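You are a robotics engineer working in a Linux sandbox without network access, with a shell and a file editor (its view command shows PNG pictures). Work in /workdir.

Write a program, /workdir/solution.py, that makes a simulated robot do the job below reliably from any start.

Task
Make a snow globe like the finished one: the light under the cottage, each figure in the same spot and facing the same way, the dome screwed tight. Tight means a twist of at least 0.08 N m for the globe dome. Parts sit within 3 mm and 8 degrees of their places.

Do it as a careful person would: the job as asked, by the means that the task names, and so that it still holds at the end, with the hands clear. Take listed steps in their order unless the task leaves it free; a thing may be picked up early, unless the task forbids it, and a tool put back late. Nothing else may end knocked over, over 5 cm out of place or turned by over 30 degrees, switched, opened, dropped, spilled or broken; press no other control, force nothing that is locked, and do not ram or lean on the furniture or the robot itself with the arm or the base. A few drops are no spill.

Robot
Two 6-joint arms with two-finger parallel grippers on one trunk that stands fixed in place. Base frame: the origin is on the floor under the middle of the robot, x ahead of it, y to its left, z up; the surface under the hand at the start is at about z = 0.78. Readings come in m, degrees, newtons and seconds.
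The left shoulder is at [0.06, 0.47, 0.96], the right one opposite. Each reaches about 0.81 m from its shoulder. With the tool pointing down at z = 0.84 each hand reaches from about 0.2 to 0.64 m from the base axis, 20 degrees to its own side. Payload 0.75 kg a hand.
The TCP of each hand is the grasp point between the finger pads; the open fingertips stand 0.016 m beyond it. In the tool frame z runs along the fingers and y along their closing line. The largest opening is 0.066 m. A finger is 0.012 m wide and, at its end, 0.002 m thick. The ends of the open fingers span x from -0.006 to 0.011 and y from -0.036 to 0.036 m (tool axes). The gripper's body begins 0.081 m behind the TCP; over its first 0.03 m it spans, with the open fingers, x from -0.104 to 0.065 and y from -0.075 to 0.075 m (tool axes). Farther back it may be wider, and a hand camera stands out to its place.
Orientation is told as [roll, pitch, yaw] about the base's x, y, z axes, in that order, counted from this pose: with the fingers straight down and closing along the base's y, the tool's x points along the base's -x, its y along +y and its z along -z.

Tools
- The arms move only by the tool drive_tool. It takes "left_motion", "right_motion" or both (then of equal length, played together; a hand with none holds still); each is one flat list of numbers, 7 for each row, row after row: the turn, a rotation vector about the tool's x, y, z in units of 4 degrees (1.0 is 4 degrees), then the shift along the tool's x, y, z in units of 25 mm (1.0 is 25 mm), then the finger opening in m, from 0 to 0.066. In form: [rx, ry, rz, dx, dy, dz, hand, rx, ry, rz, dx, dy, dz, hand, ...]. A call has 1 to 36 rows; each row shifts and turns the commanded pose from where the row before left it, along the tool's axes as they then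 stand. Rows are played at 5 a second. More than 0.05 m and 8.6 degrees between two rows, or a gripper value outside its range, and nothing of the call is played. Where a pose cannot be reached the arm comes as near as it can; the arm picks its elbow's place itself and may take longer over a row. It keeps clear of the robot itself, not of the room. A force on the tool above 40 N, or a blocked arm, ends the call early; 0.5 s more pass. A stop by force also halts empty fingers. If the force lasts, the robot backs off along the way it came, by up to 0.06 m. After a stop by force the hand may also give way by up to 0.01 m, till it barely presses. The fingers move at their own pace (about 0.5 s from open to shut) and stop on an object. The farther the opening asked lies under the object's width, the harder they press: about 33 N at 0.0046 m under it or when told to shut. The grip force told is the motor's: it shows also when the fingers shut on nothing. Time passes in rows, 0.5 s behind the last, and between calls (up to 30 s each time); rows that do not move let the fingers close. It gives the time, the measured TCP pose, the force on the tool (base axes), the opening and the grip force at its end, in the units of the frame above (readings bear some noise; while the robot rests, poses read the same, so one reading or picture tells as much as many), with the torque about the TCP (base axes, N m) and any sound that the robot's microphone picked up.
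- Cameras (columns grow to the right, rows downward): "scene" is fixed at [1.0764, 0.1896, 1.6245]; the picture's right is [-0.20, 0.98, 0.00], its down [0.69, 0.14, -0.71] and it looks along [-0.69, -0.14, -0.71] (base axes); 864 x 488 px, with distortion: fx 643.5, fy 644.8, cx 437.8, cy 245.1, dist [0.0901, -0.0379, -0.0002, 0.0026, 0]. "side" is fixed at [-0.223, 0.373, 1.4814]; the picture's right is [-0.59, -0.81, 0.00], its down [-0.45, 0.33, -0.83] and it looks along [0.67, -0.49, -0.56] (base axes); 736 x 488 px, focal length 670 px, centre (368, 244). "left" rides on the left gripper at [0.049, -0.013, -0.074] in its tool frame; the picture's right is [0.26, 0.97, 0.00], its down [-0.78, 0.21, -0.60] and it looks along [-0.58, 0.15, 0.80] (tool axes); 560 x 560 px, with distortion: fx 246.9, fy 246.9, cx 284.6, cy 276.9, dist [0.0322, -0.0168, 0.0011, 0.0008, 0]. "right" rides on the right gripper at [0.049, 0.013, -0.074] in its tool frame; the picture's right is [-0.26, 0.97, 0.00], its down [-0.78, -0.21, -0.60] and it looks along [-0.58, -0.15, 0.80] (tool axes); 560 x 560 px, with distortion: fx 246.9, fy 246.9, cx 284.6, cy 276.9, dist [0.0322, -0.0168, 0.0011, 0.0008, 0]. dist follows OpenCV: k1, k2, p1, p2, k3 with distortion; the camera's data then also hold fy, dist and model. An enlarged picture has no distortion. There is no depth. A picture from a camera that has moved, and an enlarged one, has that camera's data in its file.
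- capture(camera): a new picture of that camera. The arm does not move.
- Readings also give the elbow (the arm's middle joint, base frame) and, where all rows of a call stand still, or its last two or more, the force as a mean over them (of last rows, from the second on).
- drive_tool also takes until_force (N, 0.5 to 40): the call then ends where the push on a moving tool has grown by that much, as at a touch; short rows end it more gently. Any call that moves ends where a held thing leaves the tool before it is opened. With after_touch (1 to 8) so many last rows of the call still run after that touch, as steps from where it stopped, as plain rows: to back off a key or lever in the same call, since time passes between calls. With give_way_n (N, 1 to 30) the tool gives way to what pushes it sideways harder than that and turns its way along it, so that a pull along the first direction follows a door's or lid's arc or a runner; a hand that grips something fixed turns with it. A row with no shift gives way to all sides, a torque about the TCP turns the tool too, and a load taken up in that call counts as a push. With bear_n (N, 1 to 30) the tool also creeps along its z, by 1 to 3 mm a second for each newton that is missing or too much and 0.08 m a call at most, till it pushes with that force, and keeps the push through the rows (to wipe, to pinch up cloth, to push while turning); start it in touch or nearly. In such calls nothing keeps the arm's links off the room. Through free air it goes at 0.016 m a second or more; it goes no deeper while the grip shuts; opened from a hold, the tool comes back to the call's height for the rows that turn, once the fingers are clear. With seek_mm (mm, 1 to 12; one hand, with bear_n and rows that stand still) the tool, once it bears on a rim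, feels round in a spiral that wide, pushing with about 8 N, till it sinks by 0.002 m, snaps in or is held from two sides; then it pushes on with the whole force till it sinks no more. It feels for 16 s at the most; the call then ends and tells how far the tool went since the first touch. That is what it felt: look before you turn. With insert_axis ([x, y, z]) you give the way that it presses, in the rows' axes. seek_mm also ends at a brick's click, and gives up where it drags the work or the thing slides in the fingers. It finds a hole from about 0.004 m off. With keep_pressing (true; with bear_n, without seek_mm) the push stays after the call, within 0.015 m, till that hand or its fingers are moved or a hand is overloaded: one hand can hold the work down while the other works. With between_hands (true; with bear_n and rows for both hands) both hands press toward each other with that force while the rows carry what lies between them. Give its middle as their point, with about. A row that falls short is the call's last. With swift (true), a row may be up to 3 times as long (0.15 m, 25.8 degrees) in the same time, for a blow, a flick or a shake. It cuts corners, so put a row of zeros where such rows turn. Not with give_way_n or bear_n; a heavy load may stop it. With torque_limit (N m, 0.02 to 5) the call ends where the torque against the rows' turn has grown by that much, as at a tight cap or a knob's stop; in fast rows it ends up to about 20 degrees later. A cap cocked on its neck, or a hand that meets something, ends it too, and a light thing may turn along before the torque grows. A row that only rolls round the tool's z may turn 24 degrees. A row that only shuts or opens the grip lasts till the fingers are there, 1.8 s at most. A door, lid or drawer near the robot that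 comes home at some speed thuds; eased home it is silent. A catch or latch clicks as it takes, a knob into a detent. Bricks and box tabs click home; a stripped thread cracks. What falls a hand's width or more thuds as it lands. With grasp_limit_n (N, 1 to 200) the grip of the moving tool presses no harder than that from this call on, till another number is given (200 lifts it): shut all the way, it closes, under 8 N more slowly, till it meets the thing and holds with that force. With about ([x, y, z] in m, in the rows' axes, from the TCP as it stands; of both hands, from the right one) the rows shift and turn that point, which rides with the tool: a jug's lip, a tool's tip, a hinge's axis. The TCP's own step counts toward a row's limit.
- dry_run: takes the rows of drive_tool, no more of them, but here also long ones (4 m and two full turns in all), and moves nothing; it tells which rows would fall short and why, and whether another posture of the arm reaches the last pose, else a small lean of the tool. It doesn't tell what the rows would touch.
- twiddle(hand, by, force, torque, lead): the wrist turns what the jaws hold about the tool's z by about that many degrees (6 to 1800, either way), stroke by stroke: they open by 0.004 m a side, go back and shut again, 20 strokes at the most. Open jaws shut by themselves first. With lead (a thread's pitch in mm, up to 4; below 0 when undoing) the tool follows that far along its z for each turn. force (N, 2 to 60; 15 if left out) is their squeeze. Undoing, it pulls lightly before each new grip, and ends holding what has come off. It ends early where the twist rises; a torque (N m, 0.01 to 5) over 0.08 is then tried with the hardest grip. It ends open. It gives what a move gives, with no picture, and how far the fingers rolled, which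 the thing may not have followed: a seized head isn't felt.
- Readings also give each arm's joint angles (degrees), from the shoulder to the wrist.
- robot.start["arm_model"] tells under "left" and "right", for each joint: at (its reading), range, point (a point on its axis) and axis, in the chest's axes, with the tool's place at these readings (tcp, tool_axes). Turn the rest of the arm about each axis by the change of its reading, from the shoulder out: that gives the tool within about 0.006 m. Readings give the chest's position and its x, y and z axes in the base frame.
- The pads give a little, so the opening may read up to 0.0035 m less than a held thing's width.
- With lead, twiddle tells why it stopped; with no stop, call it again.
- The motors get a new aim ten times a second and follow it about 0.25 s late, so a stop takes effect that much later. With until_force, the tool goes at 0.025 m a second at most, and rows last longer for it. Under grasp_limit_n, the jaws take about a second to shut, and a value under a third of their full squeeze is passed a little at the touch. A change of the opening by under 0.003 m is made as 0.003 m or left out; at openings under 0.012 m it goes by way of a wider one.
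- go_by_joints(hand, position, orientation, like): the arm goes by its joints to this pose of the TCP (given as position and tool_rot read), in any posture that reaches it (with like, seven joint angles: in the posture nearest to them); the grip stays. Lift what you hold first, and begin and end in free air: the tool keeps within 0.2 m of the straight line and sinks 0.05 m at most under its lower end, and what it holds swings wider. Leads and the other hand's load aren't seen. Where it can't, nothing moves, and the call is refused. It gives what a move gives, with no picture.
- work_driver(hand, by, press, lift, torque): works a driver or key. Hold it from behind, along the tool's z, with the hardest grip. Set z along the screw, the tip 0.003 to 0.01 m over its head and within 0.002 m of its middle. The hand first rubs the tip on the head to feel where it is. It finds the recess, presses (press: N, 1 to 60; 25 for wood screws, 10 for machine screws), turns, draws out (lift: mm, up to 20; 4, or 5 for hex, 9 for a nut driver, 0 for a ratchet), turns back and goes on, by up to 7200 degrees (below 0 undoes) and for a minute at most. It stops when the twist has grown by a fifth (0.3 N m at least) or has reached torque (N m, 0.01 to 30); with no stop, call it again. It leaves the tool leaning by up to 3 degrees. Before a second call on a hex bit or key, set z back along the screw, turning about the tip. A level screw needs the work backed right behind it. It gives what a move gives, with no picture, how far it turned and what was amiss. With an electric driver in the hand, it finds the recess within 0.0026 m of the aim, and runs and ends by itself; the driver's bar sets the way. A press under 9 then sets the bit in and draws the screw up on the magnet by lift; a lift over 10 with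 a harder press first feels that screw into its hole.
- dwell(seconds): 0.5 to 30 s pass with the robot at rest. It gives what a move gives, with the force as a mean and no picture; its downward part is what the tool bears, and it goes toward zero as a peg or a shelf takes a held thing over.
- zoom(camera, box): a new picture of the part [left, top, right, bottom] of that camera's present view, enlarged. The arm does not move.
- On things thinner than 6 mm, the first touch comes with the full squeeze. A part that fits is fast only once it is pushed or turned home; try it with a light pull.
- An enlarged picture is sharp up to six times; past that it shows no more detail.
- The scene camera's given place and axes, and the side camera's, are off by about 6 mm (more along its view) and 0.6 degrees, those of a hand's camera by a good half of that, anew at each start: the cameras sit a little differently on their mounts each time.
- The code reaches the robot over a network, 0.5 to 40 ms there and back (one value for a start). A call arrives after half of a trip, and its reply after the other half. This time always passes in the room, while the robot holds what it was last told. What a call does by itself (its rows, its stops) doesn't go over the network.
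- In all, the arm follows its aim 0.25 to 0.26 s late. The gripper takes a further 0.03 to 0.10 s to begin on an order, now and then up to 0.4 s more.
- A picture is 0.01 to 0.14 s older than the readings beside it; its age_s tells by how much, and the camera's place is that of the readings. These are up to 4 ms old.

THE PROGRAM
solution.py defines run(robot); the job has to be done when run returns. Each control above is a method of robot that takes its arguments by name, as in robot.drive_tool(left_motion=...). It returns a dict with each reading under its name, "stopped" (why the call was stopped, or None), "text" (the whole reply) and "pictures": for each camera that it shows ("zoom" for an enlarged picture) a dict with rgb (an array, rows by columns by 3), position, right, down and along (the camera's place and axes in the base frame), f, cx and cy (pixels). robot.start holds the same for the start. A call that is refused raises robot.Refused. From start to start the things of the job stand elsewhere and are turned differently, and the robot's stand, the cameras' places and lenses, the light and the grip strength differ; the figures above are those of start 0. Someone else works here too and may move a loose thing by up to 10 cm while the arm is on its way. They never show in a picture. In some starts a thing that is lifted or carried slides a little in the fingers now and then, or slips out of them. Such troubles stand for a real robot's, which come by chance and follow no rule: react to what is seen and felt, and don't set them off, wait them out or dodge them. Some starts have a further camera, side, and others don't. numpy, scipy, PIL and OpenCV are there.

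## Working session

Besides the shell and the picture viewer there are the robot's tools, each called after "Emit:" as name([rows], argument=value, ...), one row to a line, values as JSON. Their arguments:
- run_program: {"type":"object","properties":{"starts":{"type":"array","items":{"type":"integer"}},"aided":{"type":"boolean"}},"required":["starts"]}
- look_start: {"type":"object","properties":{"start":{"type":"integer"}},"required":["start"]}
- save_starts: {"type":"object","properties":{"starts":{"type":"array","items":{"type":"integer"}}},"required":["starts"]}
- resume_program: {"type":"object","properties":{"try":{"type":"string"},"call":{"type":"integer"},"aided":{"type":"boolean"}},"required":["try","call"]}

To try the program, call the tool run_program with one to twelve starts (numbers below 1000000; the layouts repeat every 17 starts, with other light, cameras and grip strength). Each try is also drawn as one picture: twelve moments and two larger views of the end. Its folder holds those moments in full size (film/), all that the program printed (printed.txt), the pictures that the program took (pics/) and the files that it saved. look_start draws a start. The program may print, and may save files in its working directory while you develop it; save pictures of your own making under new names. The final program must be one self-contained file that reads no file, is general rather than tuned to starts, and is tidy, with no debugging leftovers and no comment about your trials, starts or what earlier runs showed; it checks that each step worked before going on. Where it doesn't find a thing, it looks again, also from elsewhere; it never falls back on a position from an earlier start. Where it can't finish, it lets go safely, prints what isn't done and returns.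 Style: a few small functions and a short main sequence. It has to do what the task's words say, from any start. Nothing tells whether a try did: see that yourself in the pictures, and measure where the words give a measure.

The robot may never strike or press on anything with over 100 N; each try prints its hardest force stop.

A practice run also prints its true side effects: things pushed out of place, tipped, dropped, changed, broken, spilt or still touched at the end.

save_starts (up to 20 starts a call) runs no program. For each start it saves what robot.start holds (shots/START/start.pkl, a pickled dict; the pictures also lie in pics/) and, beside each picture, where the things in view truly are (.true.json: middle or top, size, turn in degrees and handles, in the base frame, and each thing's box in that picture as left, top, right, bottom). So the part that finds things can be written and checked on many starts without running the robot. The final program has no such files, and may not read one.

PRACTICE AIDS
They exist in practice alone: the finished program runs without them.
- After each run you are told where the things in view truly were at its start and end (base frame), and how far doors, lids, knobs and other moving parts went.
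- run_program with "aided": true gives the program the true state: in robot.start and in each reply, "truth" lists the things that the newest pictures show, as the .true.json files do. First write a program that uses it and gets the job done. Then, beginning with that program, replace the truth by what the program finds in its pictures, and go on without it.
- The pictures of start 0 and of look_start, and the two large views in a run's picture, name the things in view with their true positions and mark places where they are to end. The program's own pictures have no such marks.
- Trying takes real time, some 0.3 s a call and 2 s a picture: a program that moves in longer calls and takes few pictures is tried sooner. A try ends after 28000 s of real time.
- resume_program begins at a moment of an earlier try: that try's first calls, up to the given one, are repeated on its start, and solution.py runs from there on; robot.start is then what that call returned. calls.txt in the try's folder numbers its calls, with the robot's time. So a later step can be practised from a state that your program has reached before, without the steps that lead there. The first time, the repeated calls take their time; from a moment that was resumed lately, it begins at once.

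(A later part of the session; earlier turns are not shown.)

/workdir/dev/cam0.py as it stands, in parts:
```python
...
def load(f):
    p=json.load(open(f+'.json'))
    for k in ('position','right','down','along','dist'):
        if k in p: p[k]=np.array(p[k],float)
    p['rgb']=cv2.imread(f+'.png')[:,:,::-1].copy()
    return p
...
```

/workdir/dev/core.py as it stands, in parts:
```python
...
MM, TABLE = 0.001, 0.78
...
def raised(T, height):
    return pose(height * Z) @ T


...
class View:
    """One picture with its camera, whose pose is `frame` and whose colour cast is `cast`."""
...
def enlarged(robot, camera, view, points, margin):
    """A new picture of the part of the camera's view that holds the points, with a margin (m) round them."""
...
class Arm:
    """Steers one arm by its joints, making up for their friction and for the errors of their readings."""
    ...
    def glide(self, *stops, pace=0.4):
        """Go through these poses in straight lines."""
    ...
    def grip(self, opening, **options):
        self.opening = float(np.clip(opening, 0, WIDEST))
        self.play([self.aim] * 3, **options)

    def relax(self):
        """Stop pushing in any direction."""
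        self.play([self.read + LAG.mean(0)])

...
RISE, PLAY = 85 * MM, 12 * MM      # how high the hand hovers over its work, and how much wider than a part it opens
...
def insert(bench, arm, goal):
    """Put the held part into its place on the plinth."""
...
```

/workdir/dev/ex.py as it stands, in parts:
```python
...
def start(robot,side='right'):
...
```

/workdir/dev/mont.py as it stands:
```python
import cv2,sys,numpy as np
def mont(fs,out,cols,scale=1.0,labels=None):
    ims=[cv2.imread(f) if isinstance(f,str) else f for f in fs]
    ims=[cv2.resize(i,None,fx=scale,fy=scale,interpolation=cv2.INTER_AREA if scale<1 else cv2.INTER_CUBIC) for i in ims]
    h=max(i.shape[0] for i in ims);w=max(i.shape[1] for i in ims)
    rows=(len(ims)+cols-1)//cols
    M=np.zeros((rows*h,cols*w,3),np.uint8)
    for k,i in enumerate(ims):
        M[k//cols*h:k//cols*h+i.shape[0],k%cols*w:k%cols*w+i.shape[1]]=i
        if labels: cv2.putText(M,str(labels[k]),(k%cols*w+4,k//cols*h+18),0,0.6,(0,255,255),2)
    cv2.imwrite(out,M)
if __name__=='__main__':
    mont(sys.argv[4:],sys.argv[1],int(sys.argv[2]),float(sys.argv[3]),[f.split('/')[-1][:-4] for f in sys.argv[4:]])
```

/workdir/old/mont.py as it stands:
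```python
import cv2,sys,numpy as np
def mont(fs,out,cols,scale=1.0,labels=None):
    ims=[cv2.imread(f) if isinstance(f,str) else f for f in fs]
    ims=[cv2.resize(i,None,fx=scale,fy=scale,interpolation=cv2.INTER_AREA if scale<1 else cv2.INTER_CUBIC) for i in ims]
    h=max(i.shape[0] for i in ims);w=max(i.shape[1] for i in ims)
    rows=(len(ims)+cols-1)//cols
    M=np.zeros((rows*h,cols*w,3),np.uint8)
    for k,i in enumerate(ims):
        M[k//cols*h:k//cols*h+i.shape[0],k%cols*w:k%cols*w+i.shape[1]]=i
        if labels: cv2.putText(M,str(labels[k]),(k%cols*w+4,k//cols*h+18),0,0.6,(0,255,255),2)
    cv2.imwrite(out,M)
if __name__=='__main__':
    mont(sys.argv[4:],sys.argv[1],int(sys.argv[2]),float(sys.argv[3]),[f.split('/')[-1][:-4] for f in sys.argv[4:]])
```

Emit:
run_program(starts=[337,338,3016,3073])

```text
start 337: the program ran to its end; ended at 929 s after 504 calls; force stops 0; side effects: none; picture: runs/103_start337/film.png
truly, at the start (base frame, m): globe plinth middle [0.357, -0.158, 0.798], turned 21.0 degrees; button light middle [0.473, 0.054, 0.792], turned -164.0 degrees; toy cottage middle [0.451, 0.126, 0.8], turned -128.0 degrees; tall fir middle [0.369, 0.047, 0.824], turned -98.0 degrees; small fir middle [0.452, -0.016, 0.807], turned 90.0 degrees; toy deer middle [0.3, 0.056, 0.81], turned -98.0 degrees; toy lantern middle [0.377, 0.102, 0.819], turned -98.0 degrees; globe dome middle [0.335, -0.32, 0.85], turned -90.0 degrees; figure board middle [0.335, 0.052, 0.788], turned -98.0 degrees; clear wrapper middle [0.587, -0.028, 0.785], its own corners [[0.553, -0.024, 0.78], [0.561, -0.048, 0.78], [0.62, -0.025, 0.78], [0.615, -0.011, 0.781]], 72% lying open; fox card middle [0.579, 0.277, 0.781], turned -48.0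 degrees; frosted paper sprig middle [0.604, 0.301, 0.78], turned 45.0 degrees; paper deer cutout middle [0.627, 0.282, 0.781], turned 23.0 degrees; fine paintbrush middle [0.65, -0.05, 0.783], turned 23.0 degrees; paste spatula middle [0.676, -0.106, 0.787], turned -147.0 degrees; finished snow globe middle [0.365, -0.48, 0.863], turned -75.0 degrees
truly, at the end (base frame, m): globe plinth middle [0.358, -0.157, 0.798], turned 22.0 degrees; button light middle [0.35, -0.136, 0.817], turned -143.0 degrees; toy cottage middle [0.349, -0.136, 0.832], turned 21.0 degrees; tall fir middle [0.321, -0.163, 0.844], turned -123.0 degrees; small fir middle [0.388, -0.136, 0.833], turned -113.0 degrees; toy deer middle [0.356, -0.188, 0.83], turned 22.0 degrees; toy lantern middle [0.389, -0.177, 0.839], turned 148.0 degrees; globe dome middle [0.358, -0.157, 0.876], turned -146.0 degrees; finished snow globe middle [0.365, -0.48, 0.863], turned -75.0 degrees; soft dusting brush middle [0.524, -0.41, 0.785], turned -87.0 degrees; foam tape roll middle [0.599, 0.46, 0.785], turned -90.0 degrees; flat paintbrush middle [0.559, -0.4, 0.785], turned -82.0 degrees; greeting card middle [0.58, 0.63, 0.78], turned -84.0 degrees; paper baubles cutout middle [0.627, 0.357, 0.782], turned -131.0 degrees; sponge middle [0.67, -0.52, 0.796]; paper poinsettia middle [0.646, 0.39, 0.781], turned -1.0 degrees
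Trying again: the cottage faces the other way
The snow globe is finished.

start 338: the program ran to its end; ended at 912 s after 564 calls; force stops 0; side effects: none; picture: runs/103_start338/film.png
truly, at the start (base frame, m): globe plinth middle [0.383, -0.142, 0.798], turned -91.0 degrees; button light middle [0.261, 0.12, 0.792], turned 39.0 degrees; toy cottage middle [0.313, 0.229, 0.795], turned 1.0 degrees; tall fir middle [0.463, 0.027, 0.818], turned -100.0 degrees; small fir middle [0.27, -0.05, 0.807], turned 103.0 degrees; toy deer middle [0.319, 0.07, 0.81], turned -92.0 degrees; toy lantern middle [0.391, 0.123, 0.819], turned -92.0 degrees; globe dome middle [0.368, -0.324, 0.85], turned 132.0 degrees; figure board middle [0.354, 0.069, 0.788], turned -92.0 degrees; clear wrapper middle [0.587, -0.028, 0.785], its own corners [[0.553, -0.024, 0.78], [0.561, -0.048, 0.78], [0.62, -0.025, 0.78], [0.615, -0.011, 0.781]], 72% lying open; fox card middle [0.579, 0.277, 0.781], turned -48.0 degrees; paste spatula middle [0.676, -0.106, 0.787], turned -147.0 degrees; small sorting dish middle [0.625, -0.29, 0.793], turned -90.0 degrees; frosted paper sprig middle [0.604, 0.301, 0.78], turned 45.0 degrees; finished snow globe middle [0.38, -0.497, 0.863], turned -87.0 degrees; fine paintbrush middle [0.65, -0.05, 0.783], turned 23.0 degrees
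truly, at the end (base frame, m): globe plinth middle [0.383, -0.142, 0.798], turned -91.0 degrees; button light middle [0.405, -0.142, 0.817], turned -35.0 degrees; toy cottage middle [0.405, -0.142, 0.832], turned -91.0 degrees; tall fir middle [0.392, -0.106, 0.844], turned -159.0 degrees; small fir middle [0.391, -0.178, 0.833], turned 122.0 degrees; toy deer middle [0.356, -0.128, 0.83], turned -91.0 degrees; toy lantern middle [0.353, -0.163, 0.839], turned -138.0 degrees; globe dome middle [0.383, -0.142, 0.876], turned 74.0 degrees; finished snow globe middle [0.38, -0.497, 0.863], turned -87.0 degrees; soft dusting brush middle [0.524, -0.41, 0.785], turned -87.0 degrees; foam tape roll middle [0.599, 0.46, 0.785], turned -90.0 degrees; greeting card middle [0.58, 0.63, 0.78], turned -84.0 degrees; flat paintbrush middle [0.559, -0.4, 0.785], turned -82.0 degrees; paper hat cutout middle [0.576, 0.378, 0.781], turned 101.0 degrees; plywood sledge shape middle [0.611, 0.392, 0.783], turned 70.0 degrees; paper poinsettia middle [0.614, 0.395, 0.78], turned 63.0 degrees
The snow globe is finished.

start 3016: the program ran to its end; ended at 1188 s after 750 calls; force stops 0; side effects: none; picture: runs/103_start3016/film.png
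truly, at the start (base frame, m): globe plinth middle [0.367, -0.137, 0.798], turned -1.0 degrees; button light middle [0.441, 0.123, 0.792], turned -54.0 degrees; toy cottage middle [0.468, 0.074, 0.8], turned -61.0 degrees; tall fir middle [0.348, 0.186, 0.818], turned 105.0 degrees; small fir middle [0.31, 0.254, 0.807], turned 114.0 degrees; toy deer middle [0.315, 0.049, 0.81], turned -90.0 degrees; toy lantern middle [0.385, 0.105, 0.819], turned -90.0 degrees; globe dome middle [0.394, -0.308, 0.85], turned -71.0 degrees; figure board middle [0.35, 0.05, 0.788], turned -90.0 degrees; clear wrapper middle [0.587, -0.028, 0.785], its own corners [[0.553, -0.024, 0.78], [0.561, -0.048, 0.78], [0.62, -0.025, 0.78], [0.615, -0.011, 0.781]], 72% lying open; paste spatula middle [0.676, -0.106, 0.787], turned -147.0 degrees; fine paintbrush middle [0.65, -0.05, 0.783], turned 23.0 degrees; small sorting dish middle [0.625, -0.29, 0.793], turned -90.0 degrees; fox card middle [0.579, 0.277, 0.781], turned -48.0 degrees; soft dusting brush middle [0.524, -0.41, 0.785], turned -87.0 degrees; flat paintbrush middle [0.559, -0.4, 0.785], turned -82.0 degrees
truly, at the end (base frame, m): globe plinth middle [0.367, -0.135, 0.798], turned -1.0 degrees; button light middle [0.367, -0.113, 0.817], turned 21.0 degrees; toy cottage middle [0.368, -0.113, 0.832], turned -1.0 degrees; tall fir middle [0.348, 0.186, 0.818], turned 105.0 degrees; small fir middle [0.39, -0.044, 0.79], turned -57.0 degrees; toy deer middle [0.354, -0.163, 0.83], turned 0.0 degrees; toy lantern middle [0.382, 0.121, 0.819], turned -87.0 degrees; globe dome middle [0.394, -0.308, 0.85], turned -71.0 degrees; finished snow globe middle [0.326, -0.498, 0.863], turned -82.0 degrees; soft dusting brush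 middle [0.524, -0.41, 0.785], turned -87.0 degrees; flat paintbrush middle [0.559, -0.4, 0.785], turned -82.0 degrees; foam tape roll middle [0.599, 0.46, 0.785], turned -90.0 degrees; greeting card middle [0.58, 0.63, 0.78], turned -84.0 degrees; paper hat cutout middle [0.576, 0.378, 0.781], turned 101.0 degrees; plywood sledge shape middle [0.611, 0.392, 0.783], turned 70.0 degrees; paper poinsettia middle [0.614, 0.395, 0.78], turned 63.0 degrees
Trying again: the small fir cannot be brought to its place by either hand
Trying again: the small fir cannot be brought to its place by either hand
Trying again: the small fir cannot be brought to its place by either hand
Trying again: the fingers did not close on the small fir
Trying again: the fingers did not close on the small fir
Trying again: the fingers did not close on the small fir
Trying again: the fingers did not close on the small fir
Trying again: the small fir cannot be brought to its place by either hand
Trying again: the small fir cannot be brought to its place by either hand
Trying again: the small fir cannot be brought to its place by either hand
Trying again: the small fir cannot be brought to its place by either hand
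Trying again: the small fir cannot be brought to its place by either hand
Trying again: the small fir cannot be brought to its place by either hand
Trying again: the small fir or the plinth is nowhere to be seen
Trying again: the small fir cannot be brought to its place by either hand
Trying again: the small fir cannot be brought to its place by either hand
Trying again: the small fir cannot be brought to its place by either hand
Trying again: the small fir cannot be brought to its place by either hand
Trying again: the small fir cannot be brought to its place by either hand
Trying again: the small fir cannot be brought to its place by either hand
Trying again: the small fir or the plinth is nowhere to be seen
Not done: small fir, lantern, tall fir, dome, screwing

start 3073: the program ran to its end; ended at 864 s after 540 calls; force stops 0; side effects: none; picture: runs/103_start3073/film.png
truly, at the start (base frame, m): globe plinth middle [0.426, -0.14, 0.798], turned -96.0 degrees; button light middle [0.461, 0.07, 0.792], turned 81.0 degrees; toy cottage middle [0.326, 0.154, 0.816], turned -50.0 degrees; tall fir middle [0.297, -0.098, 0.818], turned 131.0 degrees; small fir middle [0.499, 0.086, 0.807], turned -79.0 degrees; toy deer middle [0.3, 0.071, 0.81], turned -91.0 degrees; toy lantern middle [0.372, 0.125, 0.819], turned -91.0 degrees; globe dome middle [0.352, -0.317, 0.85], turned 123.0 degrees; figure board middle [0.335, 0.071, 0.788], turned -91.0 degrees; clear wrapper middle [0.587, -0.028, 0.785], its own corners [[0.553, -0.024, 0.78], [0.561, -0.048, 0.78], [0.62, -0.025, 0.78], [0.615, -0.011, 0.781]], 72% lying open; paste spatula middle [0.676, -0.106, 0.787], turned -147.0 degrees; finished snow globe middle [0.367, -0.493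, 0.863], turned -85.0 degrees; small sorting dish middle [0.625, -0.29, 0.793], turned -90.0 degrees; soft dusting brush middle [0.524, -0.41, 0.785], turned -87.0 degrees; fine paintbrush middle [0.65, -0.05, 0.783], turned 23.0 degrees; flat paintbrush middle [0.559, -0.4, 0.785], turned -82.0 degrees
truly, at the end (base frame, m): globe plinth middle [0.428, -0.14, 0.798], turned -97.0 degrees; button light middle [0.45, -0.144, 0.817], turned 160.0 degrees; toy cottage middle [0.45, -0.143, 0.832], turned -96.0 degrees; tall fir middle [0.44, -0.106, 0.844], turned 67.0 degrees; small fir middle [0.432, -0.177, 0.833], turned -11.0 degrees; toy deer middle [0.402, -0.124, 0.83], turned -97.0 degrees; toy lantern middle [0.396, -0.159, 0.839], turned -109.0 degrees; globe dome middle [0.428, -0.14, 0.876], turned 61.0 degrees; finished snow globe middle [0.367, -0.493, 0.863], turned -85.0 degrees; soft dusting brush middle [0.524, -0.41, 0.785], turned -87.0 degrees; flat paintbrush middle [0.559, -0.4, 0.785], turned -82.0 degrees; foam tape roll middle [0.599, 0.46, 0.785], turned -90.0 degrees; greeting card middle [0.58, 0.63, 0.78], turned -84.0 degrees; paper hat cutout middle [0.576, 0.378, 0.781], turned 101.0 degrees; plywood sledge shape middle [0.611, 0.392, 0.783], turned 70.0 degrees; paper poinsettia middle [0.614, 0.395, 0.78], turned 63.0 degrees
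The snow globe is finished.
```

```bash
cd /workdir; cmp dev/core.py solution.py && cmp solution.py dev/sol_103.py && echo same; cat > dev/seg.py <<'E'
"""the calls of a run, survey by survey, with the number of the first picture"""
import re,glob,os,sys
d='/workdir/runs/'+sys.argv[1]
L=[l.split() for l in open(d+'/calls.txt')]
s=''.join(l[3][0] for l in L)
pics=sorted((os.path.basename(p) for p in glob.glob(d+'/pics/*.png') if not os.path.basename(p).startswith('000')),key=lambda p:int(p.split('_')[0]))
idx={};k=0
for i,c in enumerate(s):
    if c in 'zc': idx[i]=pics[k];k+=1
for m in re.finditer('c[^c]*',s): print(m.start()+1,L[m.start()][1],m.group(),'pics',idx[m.start()][:3],'-',[idx[i][:3] for i in range(*m.span()) if i in idx][-1])
E
python3 dev/seg.py 103_start3016 | head -24
```

```text
same
3 9.6 czzzzzzzzzzzzzzzzzddzdzdzzzd pics 004 - 035
31 45.8 czzzzzzzzzzdzdddzdddddzzdzzdzzdddzzdzzddddzdd pics 038 - 088
76 112.9 czzzzzzzzzzdzdzdddzddddddddzddddddd pics 093 - 125
111 182.7 czzzzzzzzzddzdzdzzzd pics 135 - 154
131 207.2 czzzzzzzzzdzdzdddzdddddddzzddzzdzzddzzdzzddddzdd pics 157 - 206
179 283.7 czzzzzzzzzzdzdddzdddddzzddzzdzzddddddddzzdzzddddzdd pics 210 - 262
230 367.5 czzzzzzzzzzdzddzdddddddzddddddd pics 265 - 289
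261 423.5 czzzzzzzzzzz pics 298 - 309
273 439.5 czzzzzzzzzzz pics 310 - 321
285 455.0 czzzzzzzzzzzzz pics 322 - 335
299 471.2 czzzzzzzzzzzzdzzzdzdddzddddddddd pics 336 - 359
331 529.5 czzzzzzzzzzzddzdzdzzzd pics 370 - 390
353 560.5 czzzzzzzzzzdzdddzdddddddd pics 393 - 409
378 601.9 czzzzzzzzzzzdzzzdzddzdddddddd pics 419 - 439
407 645.9 czzzzzzzzzzzdzzzddzdzdzzzd pics 449 - 473
433 676.5 czzzzzzzzzzzdzzzdzdddzdddddddd pics 475 - 496
463 726.6 czzzzzzzzzzz pics 506 - 517
475 742.3 czzzzzzzzzzz pics 518 - 529
487 758.0 czzzzzzzzzzzz pics 530 - 542
500 774.4 czzzzzzzzzzzdzzzdzzzd pics 543 - 562
521 806.2 czzzzzzzzzzdzzdzzzzd pics 564 - 582
541 837.9 czzzzzzzzzzzzdzdzzzzd pics 584 - 603
562 870.5 czzzzzzzzzzzdzzdzzzddzzzdzzzd pics 605 - 632
591 905.2 czzzzzzzzzzz pics 634 - 645
```

View /workdir/runs/103_start3016/film.png

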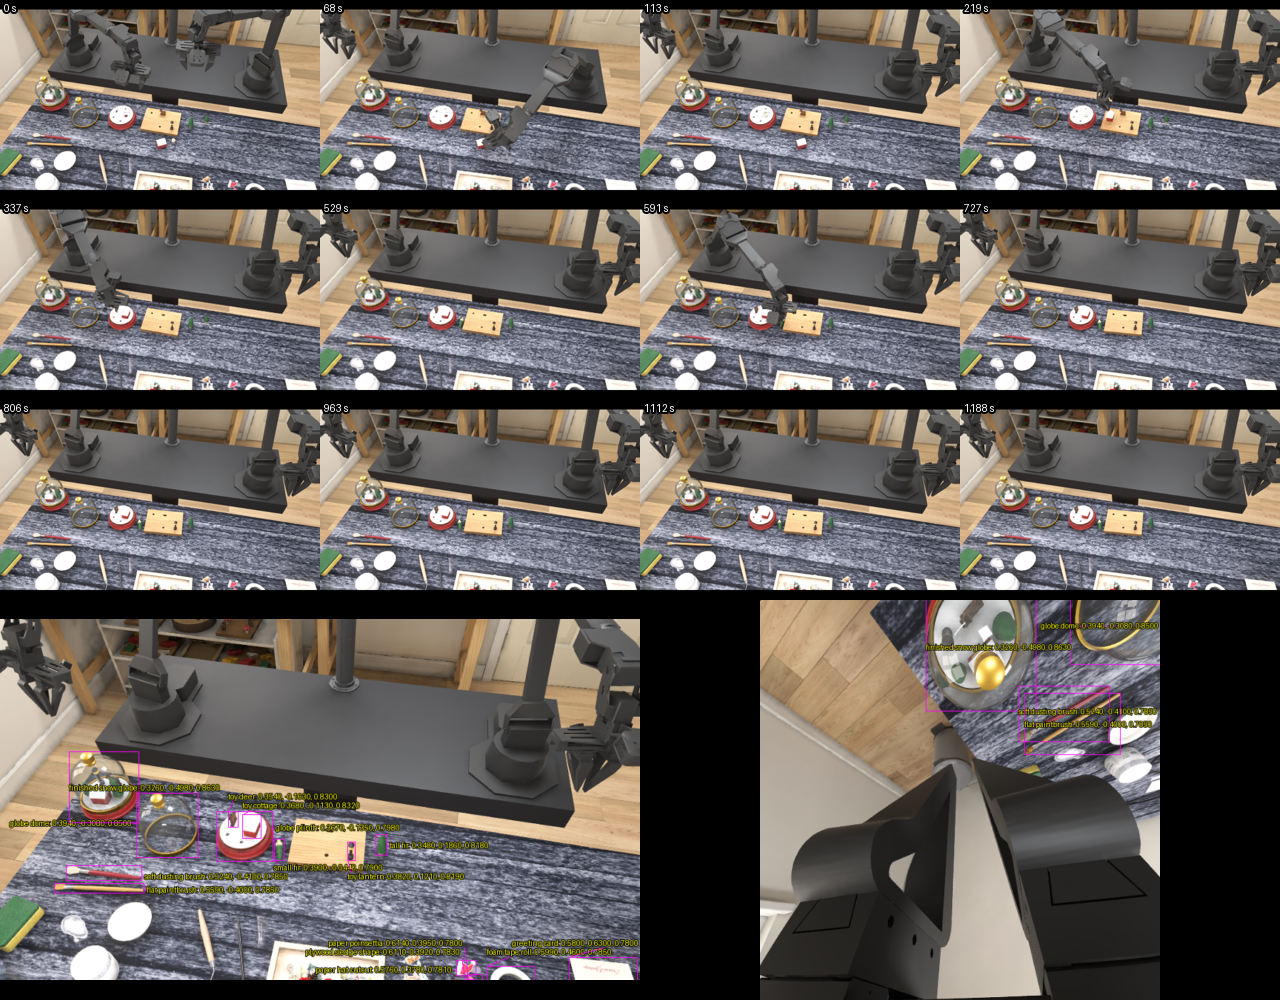

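```bash
cd /workdir; P=runs/103_start3016/pics; ls $P | grep png | awk -F_ '$1>=275 && $1<=500 {printf "%s ",$1}'; python3 dev/mont.py dev/m1.png 5 0.45 $(for n in 277 280 289 306 307 308 355 359 379 380 405 409 428 436 439 458 492 496 515 516; do ls $P/${n}_*.png; done 2>/dev/null)
```

```text
275 277 280 289 298 299 300 301 302 303 304 305 306 307 308 309 310 311 312 313 314 315 316 317 318 319 320 321 322 323 324 325 326 327 328 329 330 331 332 333 334 335 336 337 338 339 340 341 342 343 344 345 346 347 348 350 351 352 354 359 370 371 372 373 374 375 376 377 378 379 380 381 384 386 388 389 390 393 394 395 396 397 398 399 400 401 402 403 405 409 419 420 421 422 423 424 425 426 427 428 429 430 432 433 434 436 439 449 450 451 452 453 454 455 456 457 458 459 460 462 463 464 467 469 471 472 473 475 476 477 478 479 480 481 482 483 484 485 486 488 489 490 492 496 
```

View /workdir/dev/m1.png

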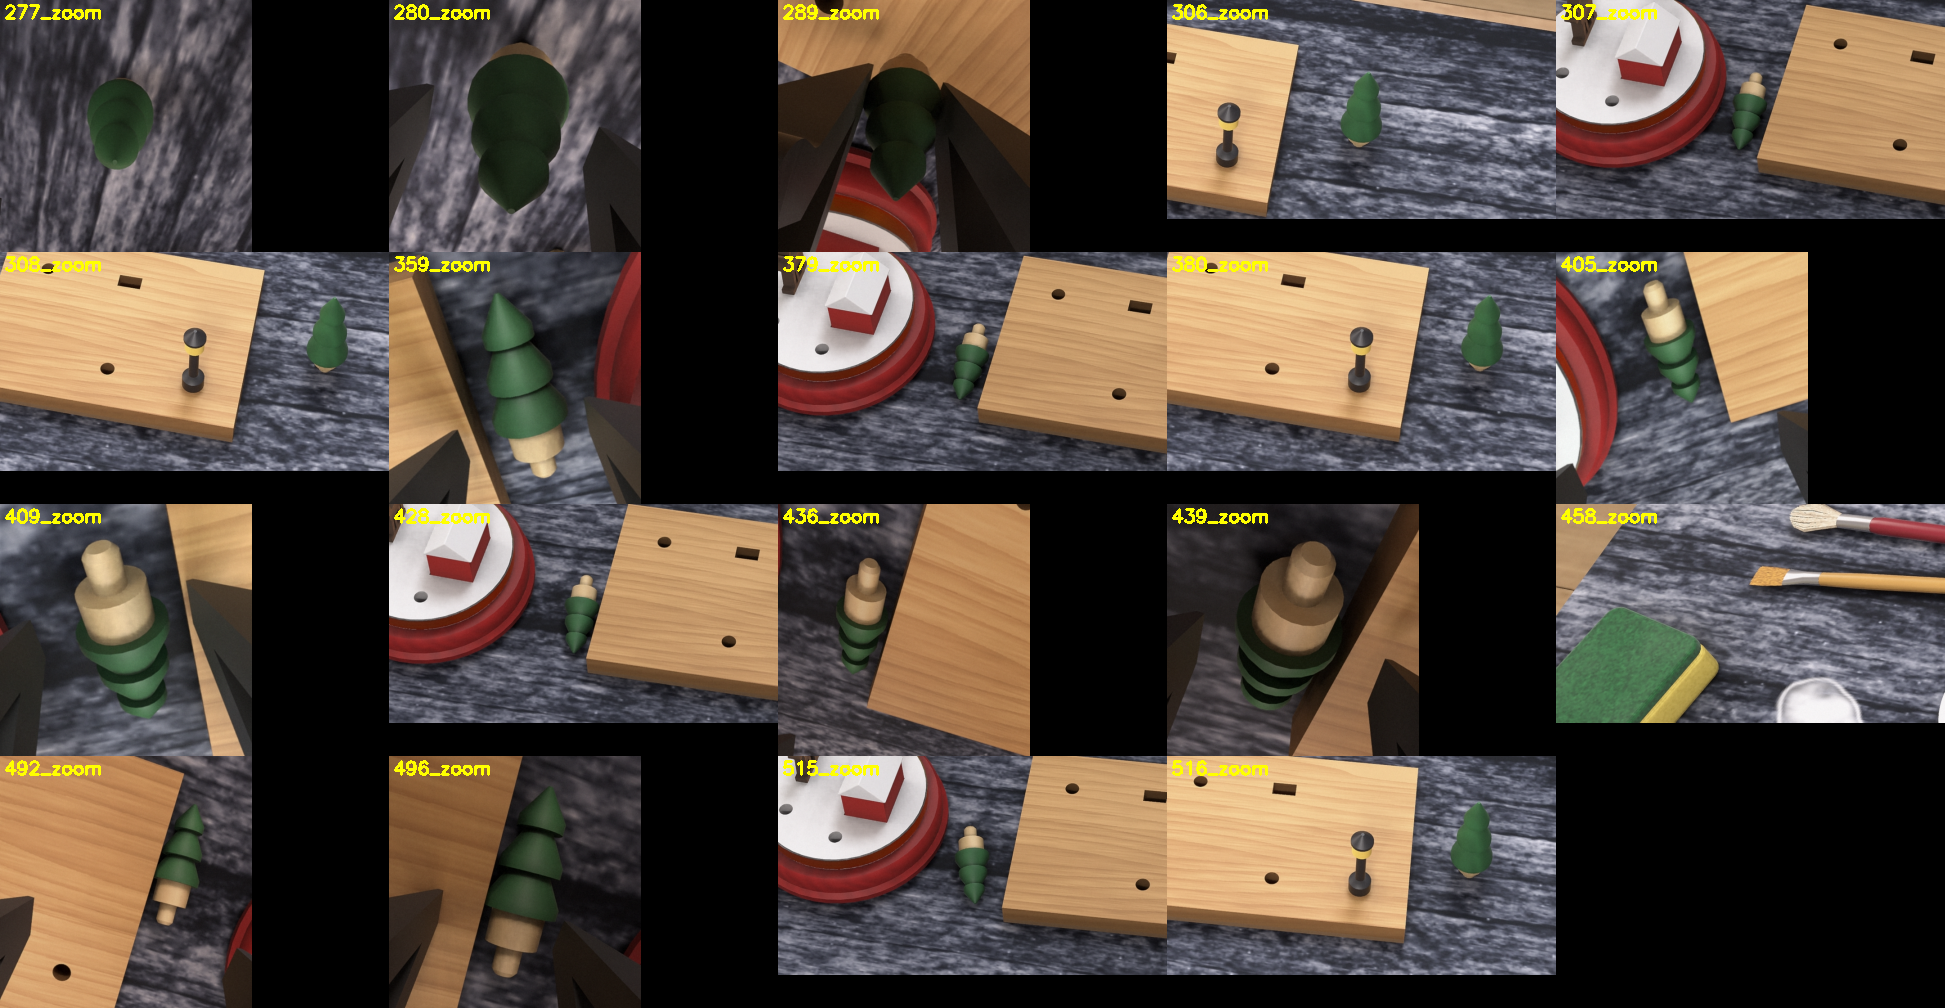

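```bash
cd /workdir; sed -n 252,261p runs/103_start3016/calls.txt | tr '\n' ';'; cat > dev/peek.py <<'E'
import sys; sys.path.insert(0,'/workdir/dev')
import pickle
from core import *
def run(robot):
    pics={c:robot.capture(camera=c)['pictures'][c] for c in('scene','left','right')}
    robot.start['pictures']=pics
    robot.start.setdefault('arm_model',pickle.load(open('/workdir/shots/0/start.pkl','rb'))['arm_model'])
    arm=Arm(robot,'left');arm.opening=0;ims=[];scene=View(pics['scene'])
    def tell(tag):
        r=robot.capture(camera='left');a=r['pictures']['left']['rgb'][100:420,140:460]
        b=enlarged(robot,'scene',scene,np.array([[.35,0,.82]]),.05)['rgb'][:,188:676]
        ims.append(np.vstack([cv2.resize(x,(360,360)) for x in(a,b)]))
        print(tag,r['left_position'],r['left_tool_rot'],r['left_ft_force'],r['left_grip_width'],[(t['centre'],t['tilt']) for t in r['truth'] if t['name']=='small fir'])
    tell('down');arm.relax();tell('relaxed');arm.grip(arm.gap+13*MM);tell('open')
    way=[raised(arm.tool,h) for h in(20*MM,RISE)];arm.glide(way[0],pace=.2);tell('up20');arm.glide(*way);tell('up')
    cv2.imwrite('peek.png',np.hstack(ims)[...,::-1])
E
cp dev/peek.py solution.py
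grep -h -B1 -A1 "before letting go" runs/0[6-9]*/log.txt | sed 's/  */ /g' | awk '/before letting go/{b=$0} / after/{ s=b; gsub(/.*rel \[ ?/,"",s); split(s,v," "); if (v[1]^2+v[2]^2>400) {x=b; sub(/.*rel/,"",x); sub(/ pl .*/,"",x); y=$0; sub(/.*rel/,"",y); sub(/ pl .*/,"",y); print x" ->"y}}' | sed 's/yaw [-0-9]* //g' | head -60
```

```text
252 404.4 s drive_tool;253 404.4 s zoom;254 408.0 s drive_tool;255 410.1 s drive_tool;256 411.1 s drive_tool;257 412.4 s drive_tool;258 414.6 s drive_tool;259 417.6 s drive_tool;260 423.4 s drive_tool;261 423.5 s capture; [ 401.6 -143.1 -37.5] tilt 137 -> [ 401.6 -143.1 -37.5] tilt 137
 [144.1 -7.7 -36.5] tilt 85 -> [145.3 -6.9 -36.5] tilt 85
 [-220.5 -148.9 -9.0] tilt 1 -> [-221.1 -150.2 -9.0] tilt 0
 [ 17.0 -173.0 -15.5] tilt 0 -> [ 17.0 -173.0 -16.5] tilt 0
 [ 57.0 -232.0 -10.3] tilt 7 -> [ 42.0 -180.0 -37.2] tilt 97
 [162.5 32.9 -15.5] tilt 1 -> [161.5 33.1 -16.5] tilt 0
 [231.9 77.1 -10.1] tilt 1 -> [231.9 77.1 -10.1] tilt 0
 [137.1 83.6 -10.3] tilt 0 -> [136.9 82.6 -10.3] tilt 0
 [-395.2 -71.9 -36.5] tilt 137 -> [-395.2 -71.9 -37.5] tilt 137
 [-394.3 -66.9 -36.5] tilt 84 -> [-392.3 -65.9 -36.5] tilt 85
 [ 83.4 -103.6 -31.5] tilt 1 -> [ 83.4 -102.6 -32.5] tilt 0
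 [-102.5 -59.4 -26.3] tilt 1 -> [-101.5 -59.4 -26.3] tilt 2
 [ 419.9 -136.2 -37.5] tilt 137 -> [ 419.7 -137.2 -37.5] tilt 137
 [118.7 1.8 -36.5] tilt 86 -> [118.7 1.8 -36.5] tilt 85
 [ 92.6 50.3 -52.2] tilt 90 -> [ 91.6 50.5 -52.2] tilt 90
 [-368.0 -60.0 -37.5] tilt 137 -> [-368.0 -59.0 -37.5] tilt 137
 [-368.0 -56.0 -36.5] tilt 85 -> [-369.0 -56.0 -36.5] tilt 85
 [-156.0 -50.0 -15.5] tilt 2 -> [-156.0 -49.0 -16.5] tilt 0
 [-177.6 3.3 -10.3] tilt 1 -> [-177.6 3.3 -10.3] tilt 0
 [160.2 39.0 -15.5] tilt 1 -> [159.4 40.2 -16.5] tilt 0
 [169.7 85.7 -10.1] tilt 1 -> [170.9 86.5 -10.1] tilt 0
 [ 70.2 82.6 -26.3] tilt 1 -> [ 70.4 83.6 -26.3] tilt 1
 [-145.0 -45.9 -15.5] tilt 0 -> [-145.0 -45.9 -16.5] tilt 0
 [-113.1 -53.9 -26.3] tilt 0 -> [-113.0 -52.9 -26.3] tilt 0
 [-179.7 -113.6 -10.3] tilt 1 -> [-179.7 -113.6 -10.3] tilt 0
 [-367.3 -66.4 -37.5] tilt 137 -> [-367.3 -65.4 -37.5] tilt 137
 [-370.3 -66.5 -36.5] tilt 85 -> [-370.3 -65.5 -36.5] tilt 85
 [-159.4 -57.8 -15.5] tilt 2 -> [-160.4 -57.8 -16.5] tilt 0
 [-19.8 107.0 -23.2] tilt 1 -> [-21.9 106.4 -26.2] tilt 0
 [-70.0 176.0 -10.1] tilt 2 -> [-69.8 177.0 -10.1] tilt 0
 [-70.3 202.3 -10.1] tilt 2 -> [-70.2 203.3 -10.1] tilt 0
 [-130.0 107.7 -26.0] tilt 0 -> [-131.0 107.9 -26.0] tilt 0
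 [-109.1 173.7 -10.3] tilt 0 -> [-109.1 173.7 -10.3] tilt 0
 [-144.1 -47.0 -15.5] tilt 0 -> [-144.1 -47.0 -16.5] tilt 0
 [-104.8 -59.8 -26.3] tilt 0 -> [-104.8 -59.8 -26.3] tilt 0
 [-138.7 -139.8 -15.5] tilt 2 -> [-138.7 -139.8 -16.5] tilt 0
 [-175.8 -122.2 -10.3] tilt 0 -> [-175.8 -122.2 -10.3] tilt 0
 [-75.3 176.9 -10.1] tilt 1 -> [-74.1 177.8 -10.1] tilt 0
 [-164.3 95.4 -26.3] tilt 1 -> [-164.4 94.4 -26.3] tilt 0
 [-143.3 -131.6 -15.5] tilt 1 -> [-142.3 -131.5 -16.5] tilt 0
 [-178.1 -119.5 -10.3] tilt 1 -> [-178.1 -119.5 -10.3] tilt 0
```

Emit:
resume_program(try="103_start3016", call=255, aided=true)

```text
start 3016: the program crashed; ended at 410 s after 5 calls; force stops 0; side effects: globe small fir is still touched; picture: runs/104_start3016/film.png
truly, at the start (base frame, m): globe plinth middle [0.367, -0.137, 0.798], turned -1.0 degrees; button light middle [0.441, 0.123, 0.792], turned -54.0 degrees; toy cottage middle [0.468, 0.074, 0.8], turned -61.0 degrees; tall fir middle [0.348, 0.186, 0.818], turned 105.0 degrees; small fir middle [0.31, 0.254, 0.807], turned 114.0 degrees; toy deer middle [0.315, 0.049, 0.81], turned -90.0 degrees; toy lantern middle [0.385, 0.105, 0.819], turned -90.0 degrees; globe dome middle [0.394, -0.308, 0.85], turned -71.0 degrees; figure board middle [0.35, 0.05, 0.788], turned -90.0 degrees; clear wrapper middle [0.587, -0.028, 0.785], its own corners [[0.553, -0.024, 0.78], [0.561, -0.048, 0.78], [0.62, -0.025, 0.78], [0.615, -0.011, 0.781]], 72% lying open; paste spatula middle [0.676, -0.106, 0.787], turned -147.0 degrees; fine paintbrush middle [0.65, -0.05, 0.783], turned 23.0 degrees; small sorting dish middle [0.625, -0.29, 0.793], turned -90.0 degrees; fox card middle [0.579, 0.277, 0.781],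 turned -48.0 degrees; soft dusting brush middle [0.524, -0.41, 0.785], turned -87.0 degrees; flat paintbrush middle [0.559, -0.4, 0.785], turned -82.0 degrees
truly, at the end (base frame, m): globe plinth middle [0.367, -0.135, 0.798], turned -1.0 degrees; button light middle [0.367, -0.113, 0.817], turned 21.0 degrees; toy cottage middle [0.368, -0.113, 0.832], turned -1.0 degrees; tall fir middle [0.348, 0.186, 0.818], turned 105.0 degrees; small fir middle [0.347, -0.007, 0.823], turned 122.0 degrees; toy deer middle [0.354, -0.163, 0.83], turned 0.0 degrees; toy lantern middle [0.387, 0.107, 0.819], turned -89.0 degrees; globe dome middle [0.394, -0.308, 0.85], turned -71.0 degrees; figure board middle [0.351, 0.052, 0.788], turned -90.0 degrees; clear wrapper middle [0.587, -0.028, 0.785], its own corners [[0.553, -0.024, 0.78], [0.561, -0.048, 0.78], [0.62, -0.025, 0.78], [0.615, -0.011, 0.781]], 72% lying open; finished snow globe middle [0.326, -0.498, 0.863], turned -82.0 degrees; fine paintbrush middle [0.65, -0.05, 0.783], turned 23.0 degrees; paste spatula middle [0.676, -0.106, 0.787], turned -147.0 degrees; soft dusting brush middle [0.524, -0.41, 0.785], turned -87.0 degrees; fox card middle [0.579, 0.277, 0.781], turned -48.0 degrees; Christmas frame middle [0.707, 0.122, 0.794], turned -86.0 degrees
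Traceback (most recent call last):
  File "solution.py", line 14, in run
    tell('down');arm.relax();tell('relaxed');arm.grip(arm.gap+13*MM);tell('open')
    ~~~~^^^^^^^^
  File "solution.py", line 13, in tell
    print(tag,r['left_position'],r['left_tool_rot'],r['left_ft_force'],r['left_grip_width'],[(t['centre'],t['tilt']) for t in r['truth'] if t['name']=='small fir'])
              ~^^^^^^^^^^^^^^^^^
KeyError: 'left_position'
```

```bash
cd /workdir; cp dev/core.py solution.py; cp $(ls -d runs/*_start3016 | tail -1)/peek.png dev/m1.png
```

```text
cp: cannot stat 'runs/104_start3016/peek.png': No such file or directory
```

View /workdir/dev/m1.png

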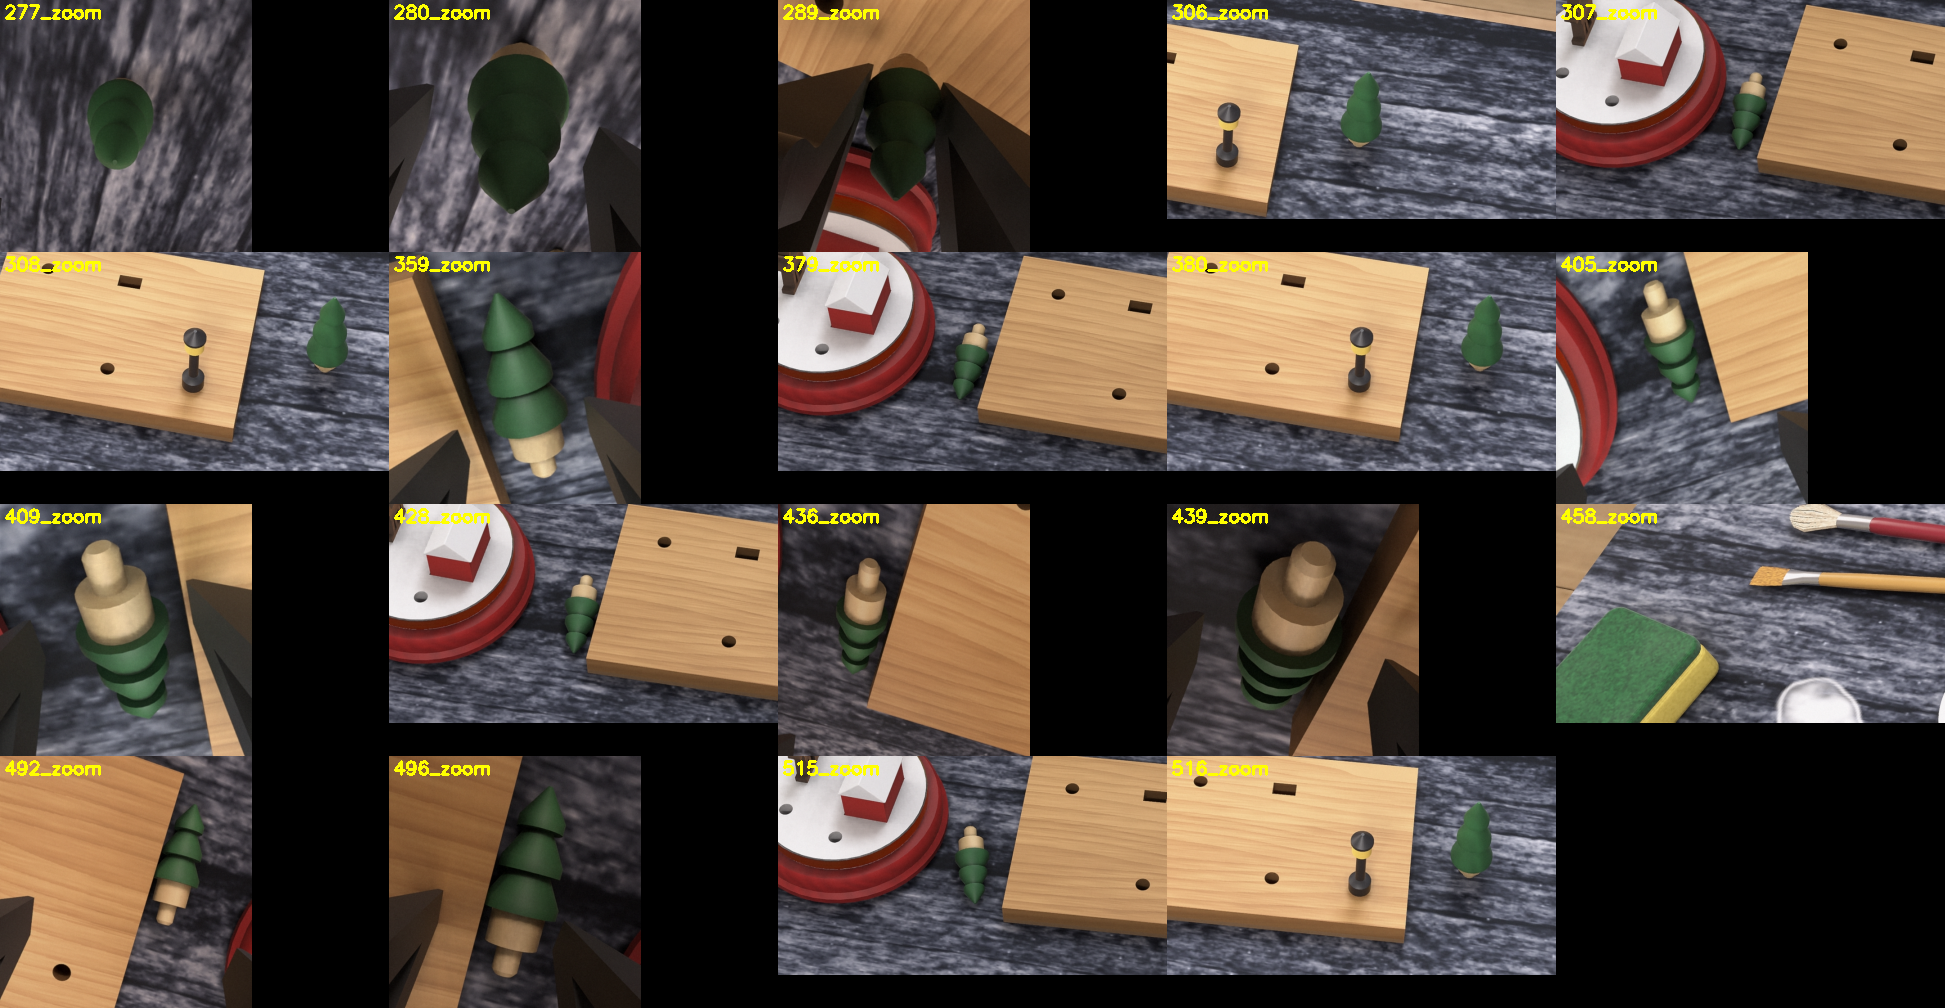

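```bash
cd /workdir; sed -i "s/print(tag,r\['left_position'\],r\['left_tool_rot'\],r\['left_ft_force'\],r\['left_grip_width'\]/print(tag,*[arm.reply['left_'+k] for k in('position','tool_rot','ft_force','grip_width')]/" dev/peek.py; cp dev/peek.py solution.py
```

```text
(no output)
```

Emit:
resume_program(try="103_start3016", call=255, aided=true)

```text
start 3016: the program ran to its end; ended at 419 s after 17 calls; force stops 0; side effects: none; picture: runs/105_start3016/film.png
truly, at the start (base frame, m): globe plinth middle [0.367, -0.137, 0.798], turned -1.0 degrees; button light middle [0.441, 0.123, 0.792], turned -54.0 degrees; toy cottage middle [0.468, 0.074, 0.8], turned -61.0 degrees; tall fir middle [0.348, 0.186, 0.818], turned 105.0 degrees; small fir middle [0.31, 0.254, 0.807], turned 114.0 degrees; toy deer middle [0.315, 0.049, 0.81], turned -90.0 degrees; toy lantern middle [0.385, 0.105, 0.819], turned -90.0 degrees; globe dome middle [0.394, -0.308, 0.85], turned -71.0 degrees; figure board middle [0.35, 0.05, 0.788], turned -90.0 degrees; clear wrapper middle [0.587, -0.028, 0.785], its own corners [[0.553, -0.024, 0.78], [0.561, -0.048, 0.78], [0.62, -0.025, 0.78], [0.615, -0.011, 0.781]], 72% lying open; paste spatula middle [0.676, -0.106, 0.787], turned -147.0 degrees; fine paintbrush middle [0.65, -0.05, 0.783], turned 23.0 degrees; small sorting dish middle [0.625, -0.29, 0.793], turned -90.0 degrees; fox card middle [0.579, 0.277, 0.781], turned -48.0 degrees; soft dusting brush middle [0.524, -0.41, 0.785], turned -87.0 degrees; flat paintbrush middle [0.559, -0.4, 0.785], turned -82.0 degrees
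truly, at the end (base frame, m): globe plinth middle [0.367, -0.135, 0.798], turned -1.0 degrees; toy cottage middle [0.368, -0.113, 0.832], turned -1.0 degrees; tall fir middle [0.348, 0.186, 0.818], turned 105.0 degrees; small fir middle [0.36, -0.059, 0.79], turned -85.0 degrees; toy deer middle [0.354, -0.163, 0.83], turned 0.0 degrees; toy lantern middle [0.387, 0.107, 0.819], turned -89.0 degrees; globe dome middle [0.394, -0.308, 0.85], turned -71.0 degrees; figure board middle [0.351, 0.052, 0.788], turned -90.0 degrees; finished snow globe middle [0.326, -0.498, 0.863], turned -82.0 degrees; clear wrapper middle [0.587, -0.028, 0.785], its own corners [[0.553, -0.024, 0.78], [0.561, -0.048, 0.78], [0.62, -0.025, 0.78], [0.615, -0.011, 0.781]], 72% lying open; fine paintbrush middle [0.65, -0.05, 0.783], turned 23.0 degrees; paste spatula middle [0.676, -0.106, 0.787], turned -147.0 degrees; soft dusting brush middle [0.524, -0.41, 0.785], turned -87.0 degrees; fox card middle [0.579, 0.277, 0.781], turned -48.0 degrees; flat paintbrush middle [0.559, -0.4, 0.785], turned -82.0 degrees; Christmas frame middle [0.707, 0.122, 0.794], turned -86.0 degrees
down [0.3453, -0.0073, 0.8307] [0.6, -10.9, -76.0] [4.4, -7.4, 11.6] 0.0202 [([0.347, -0.007, 0.823], 7)]
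relaxed [0.3455, -0.0078, 0.8306] [0.7, -11.1, -76.0] [4.7, -5.5, 8.9] 0.0202 [([0.347, -0.007, 0.823], 8)]
open [0.3456, -0.0077, 0.8307] [0.6, -11.1, -75.9] [2.2, -3.6, 0.2] 0.0331 [([0.36, -0.059, 0.79], 100)]
up20 [0.3427, -0.0039, 0.8337] [0.1, -9.7, -75.9] [-1.0, 0.9, -8.7] 0.0331 [([0.36, -0.059, 0.79], 100)]
up [0.3444, -0.0049, 0.8991] [0.1, -9.7, -75.6] [1.3, 1.0, -8.3] 0.0331 [([0.36, -0.059, 0.79], 100)]
```

```bash
cd /workdir; cp dev/core.py solution.py; cp $(ls -d runs/*_start3016 | tail -1)/peek.png dev/m2.png
```

```text
(no output)
```

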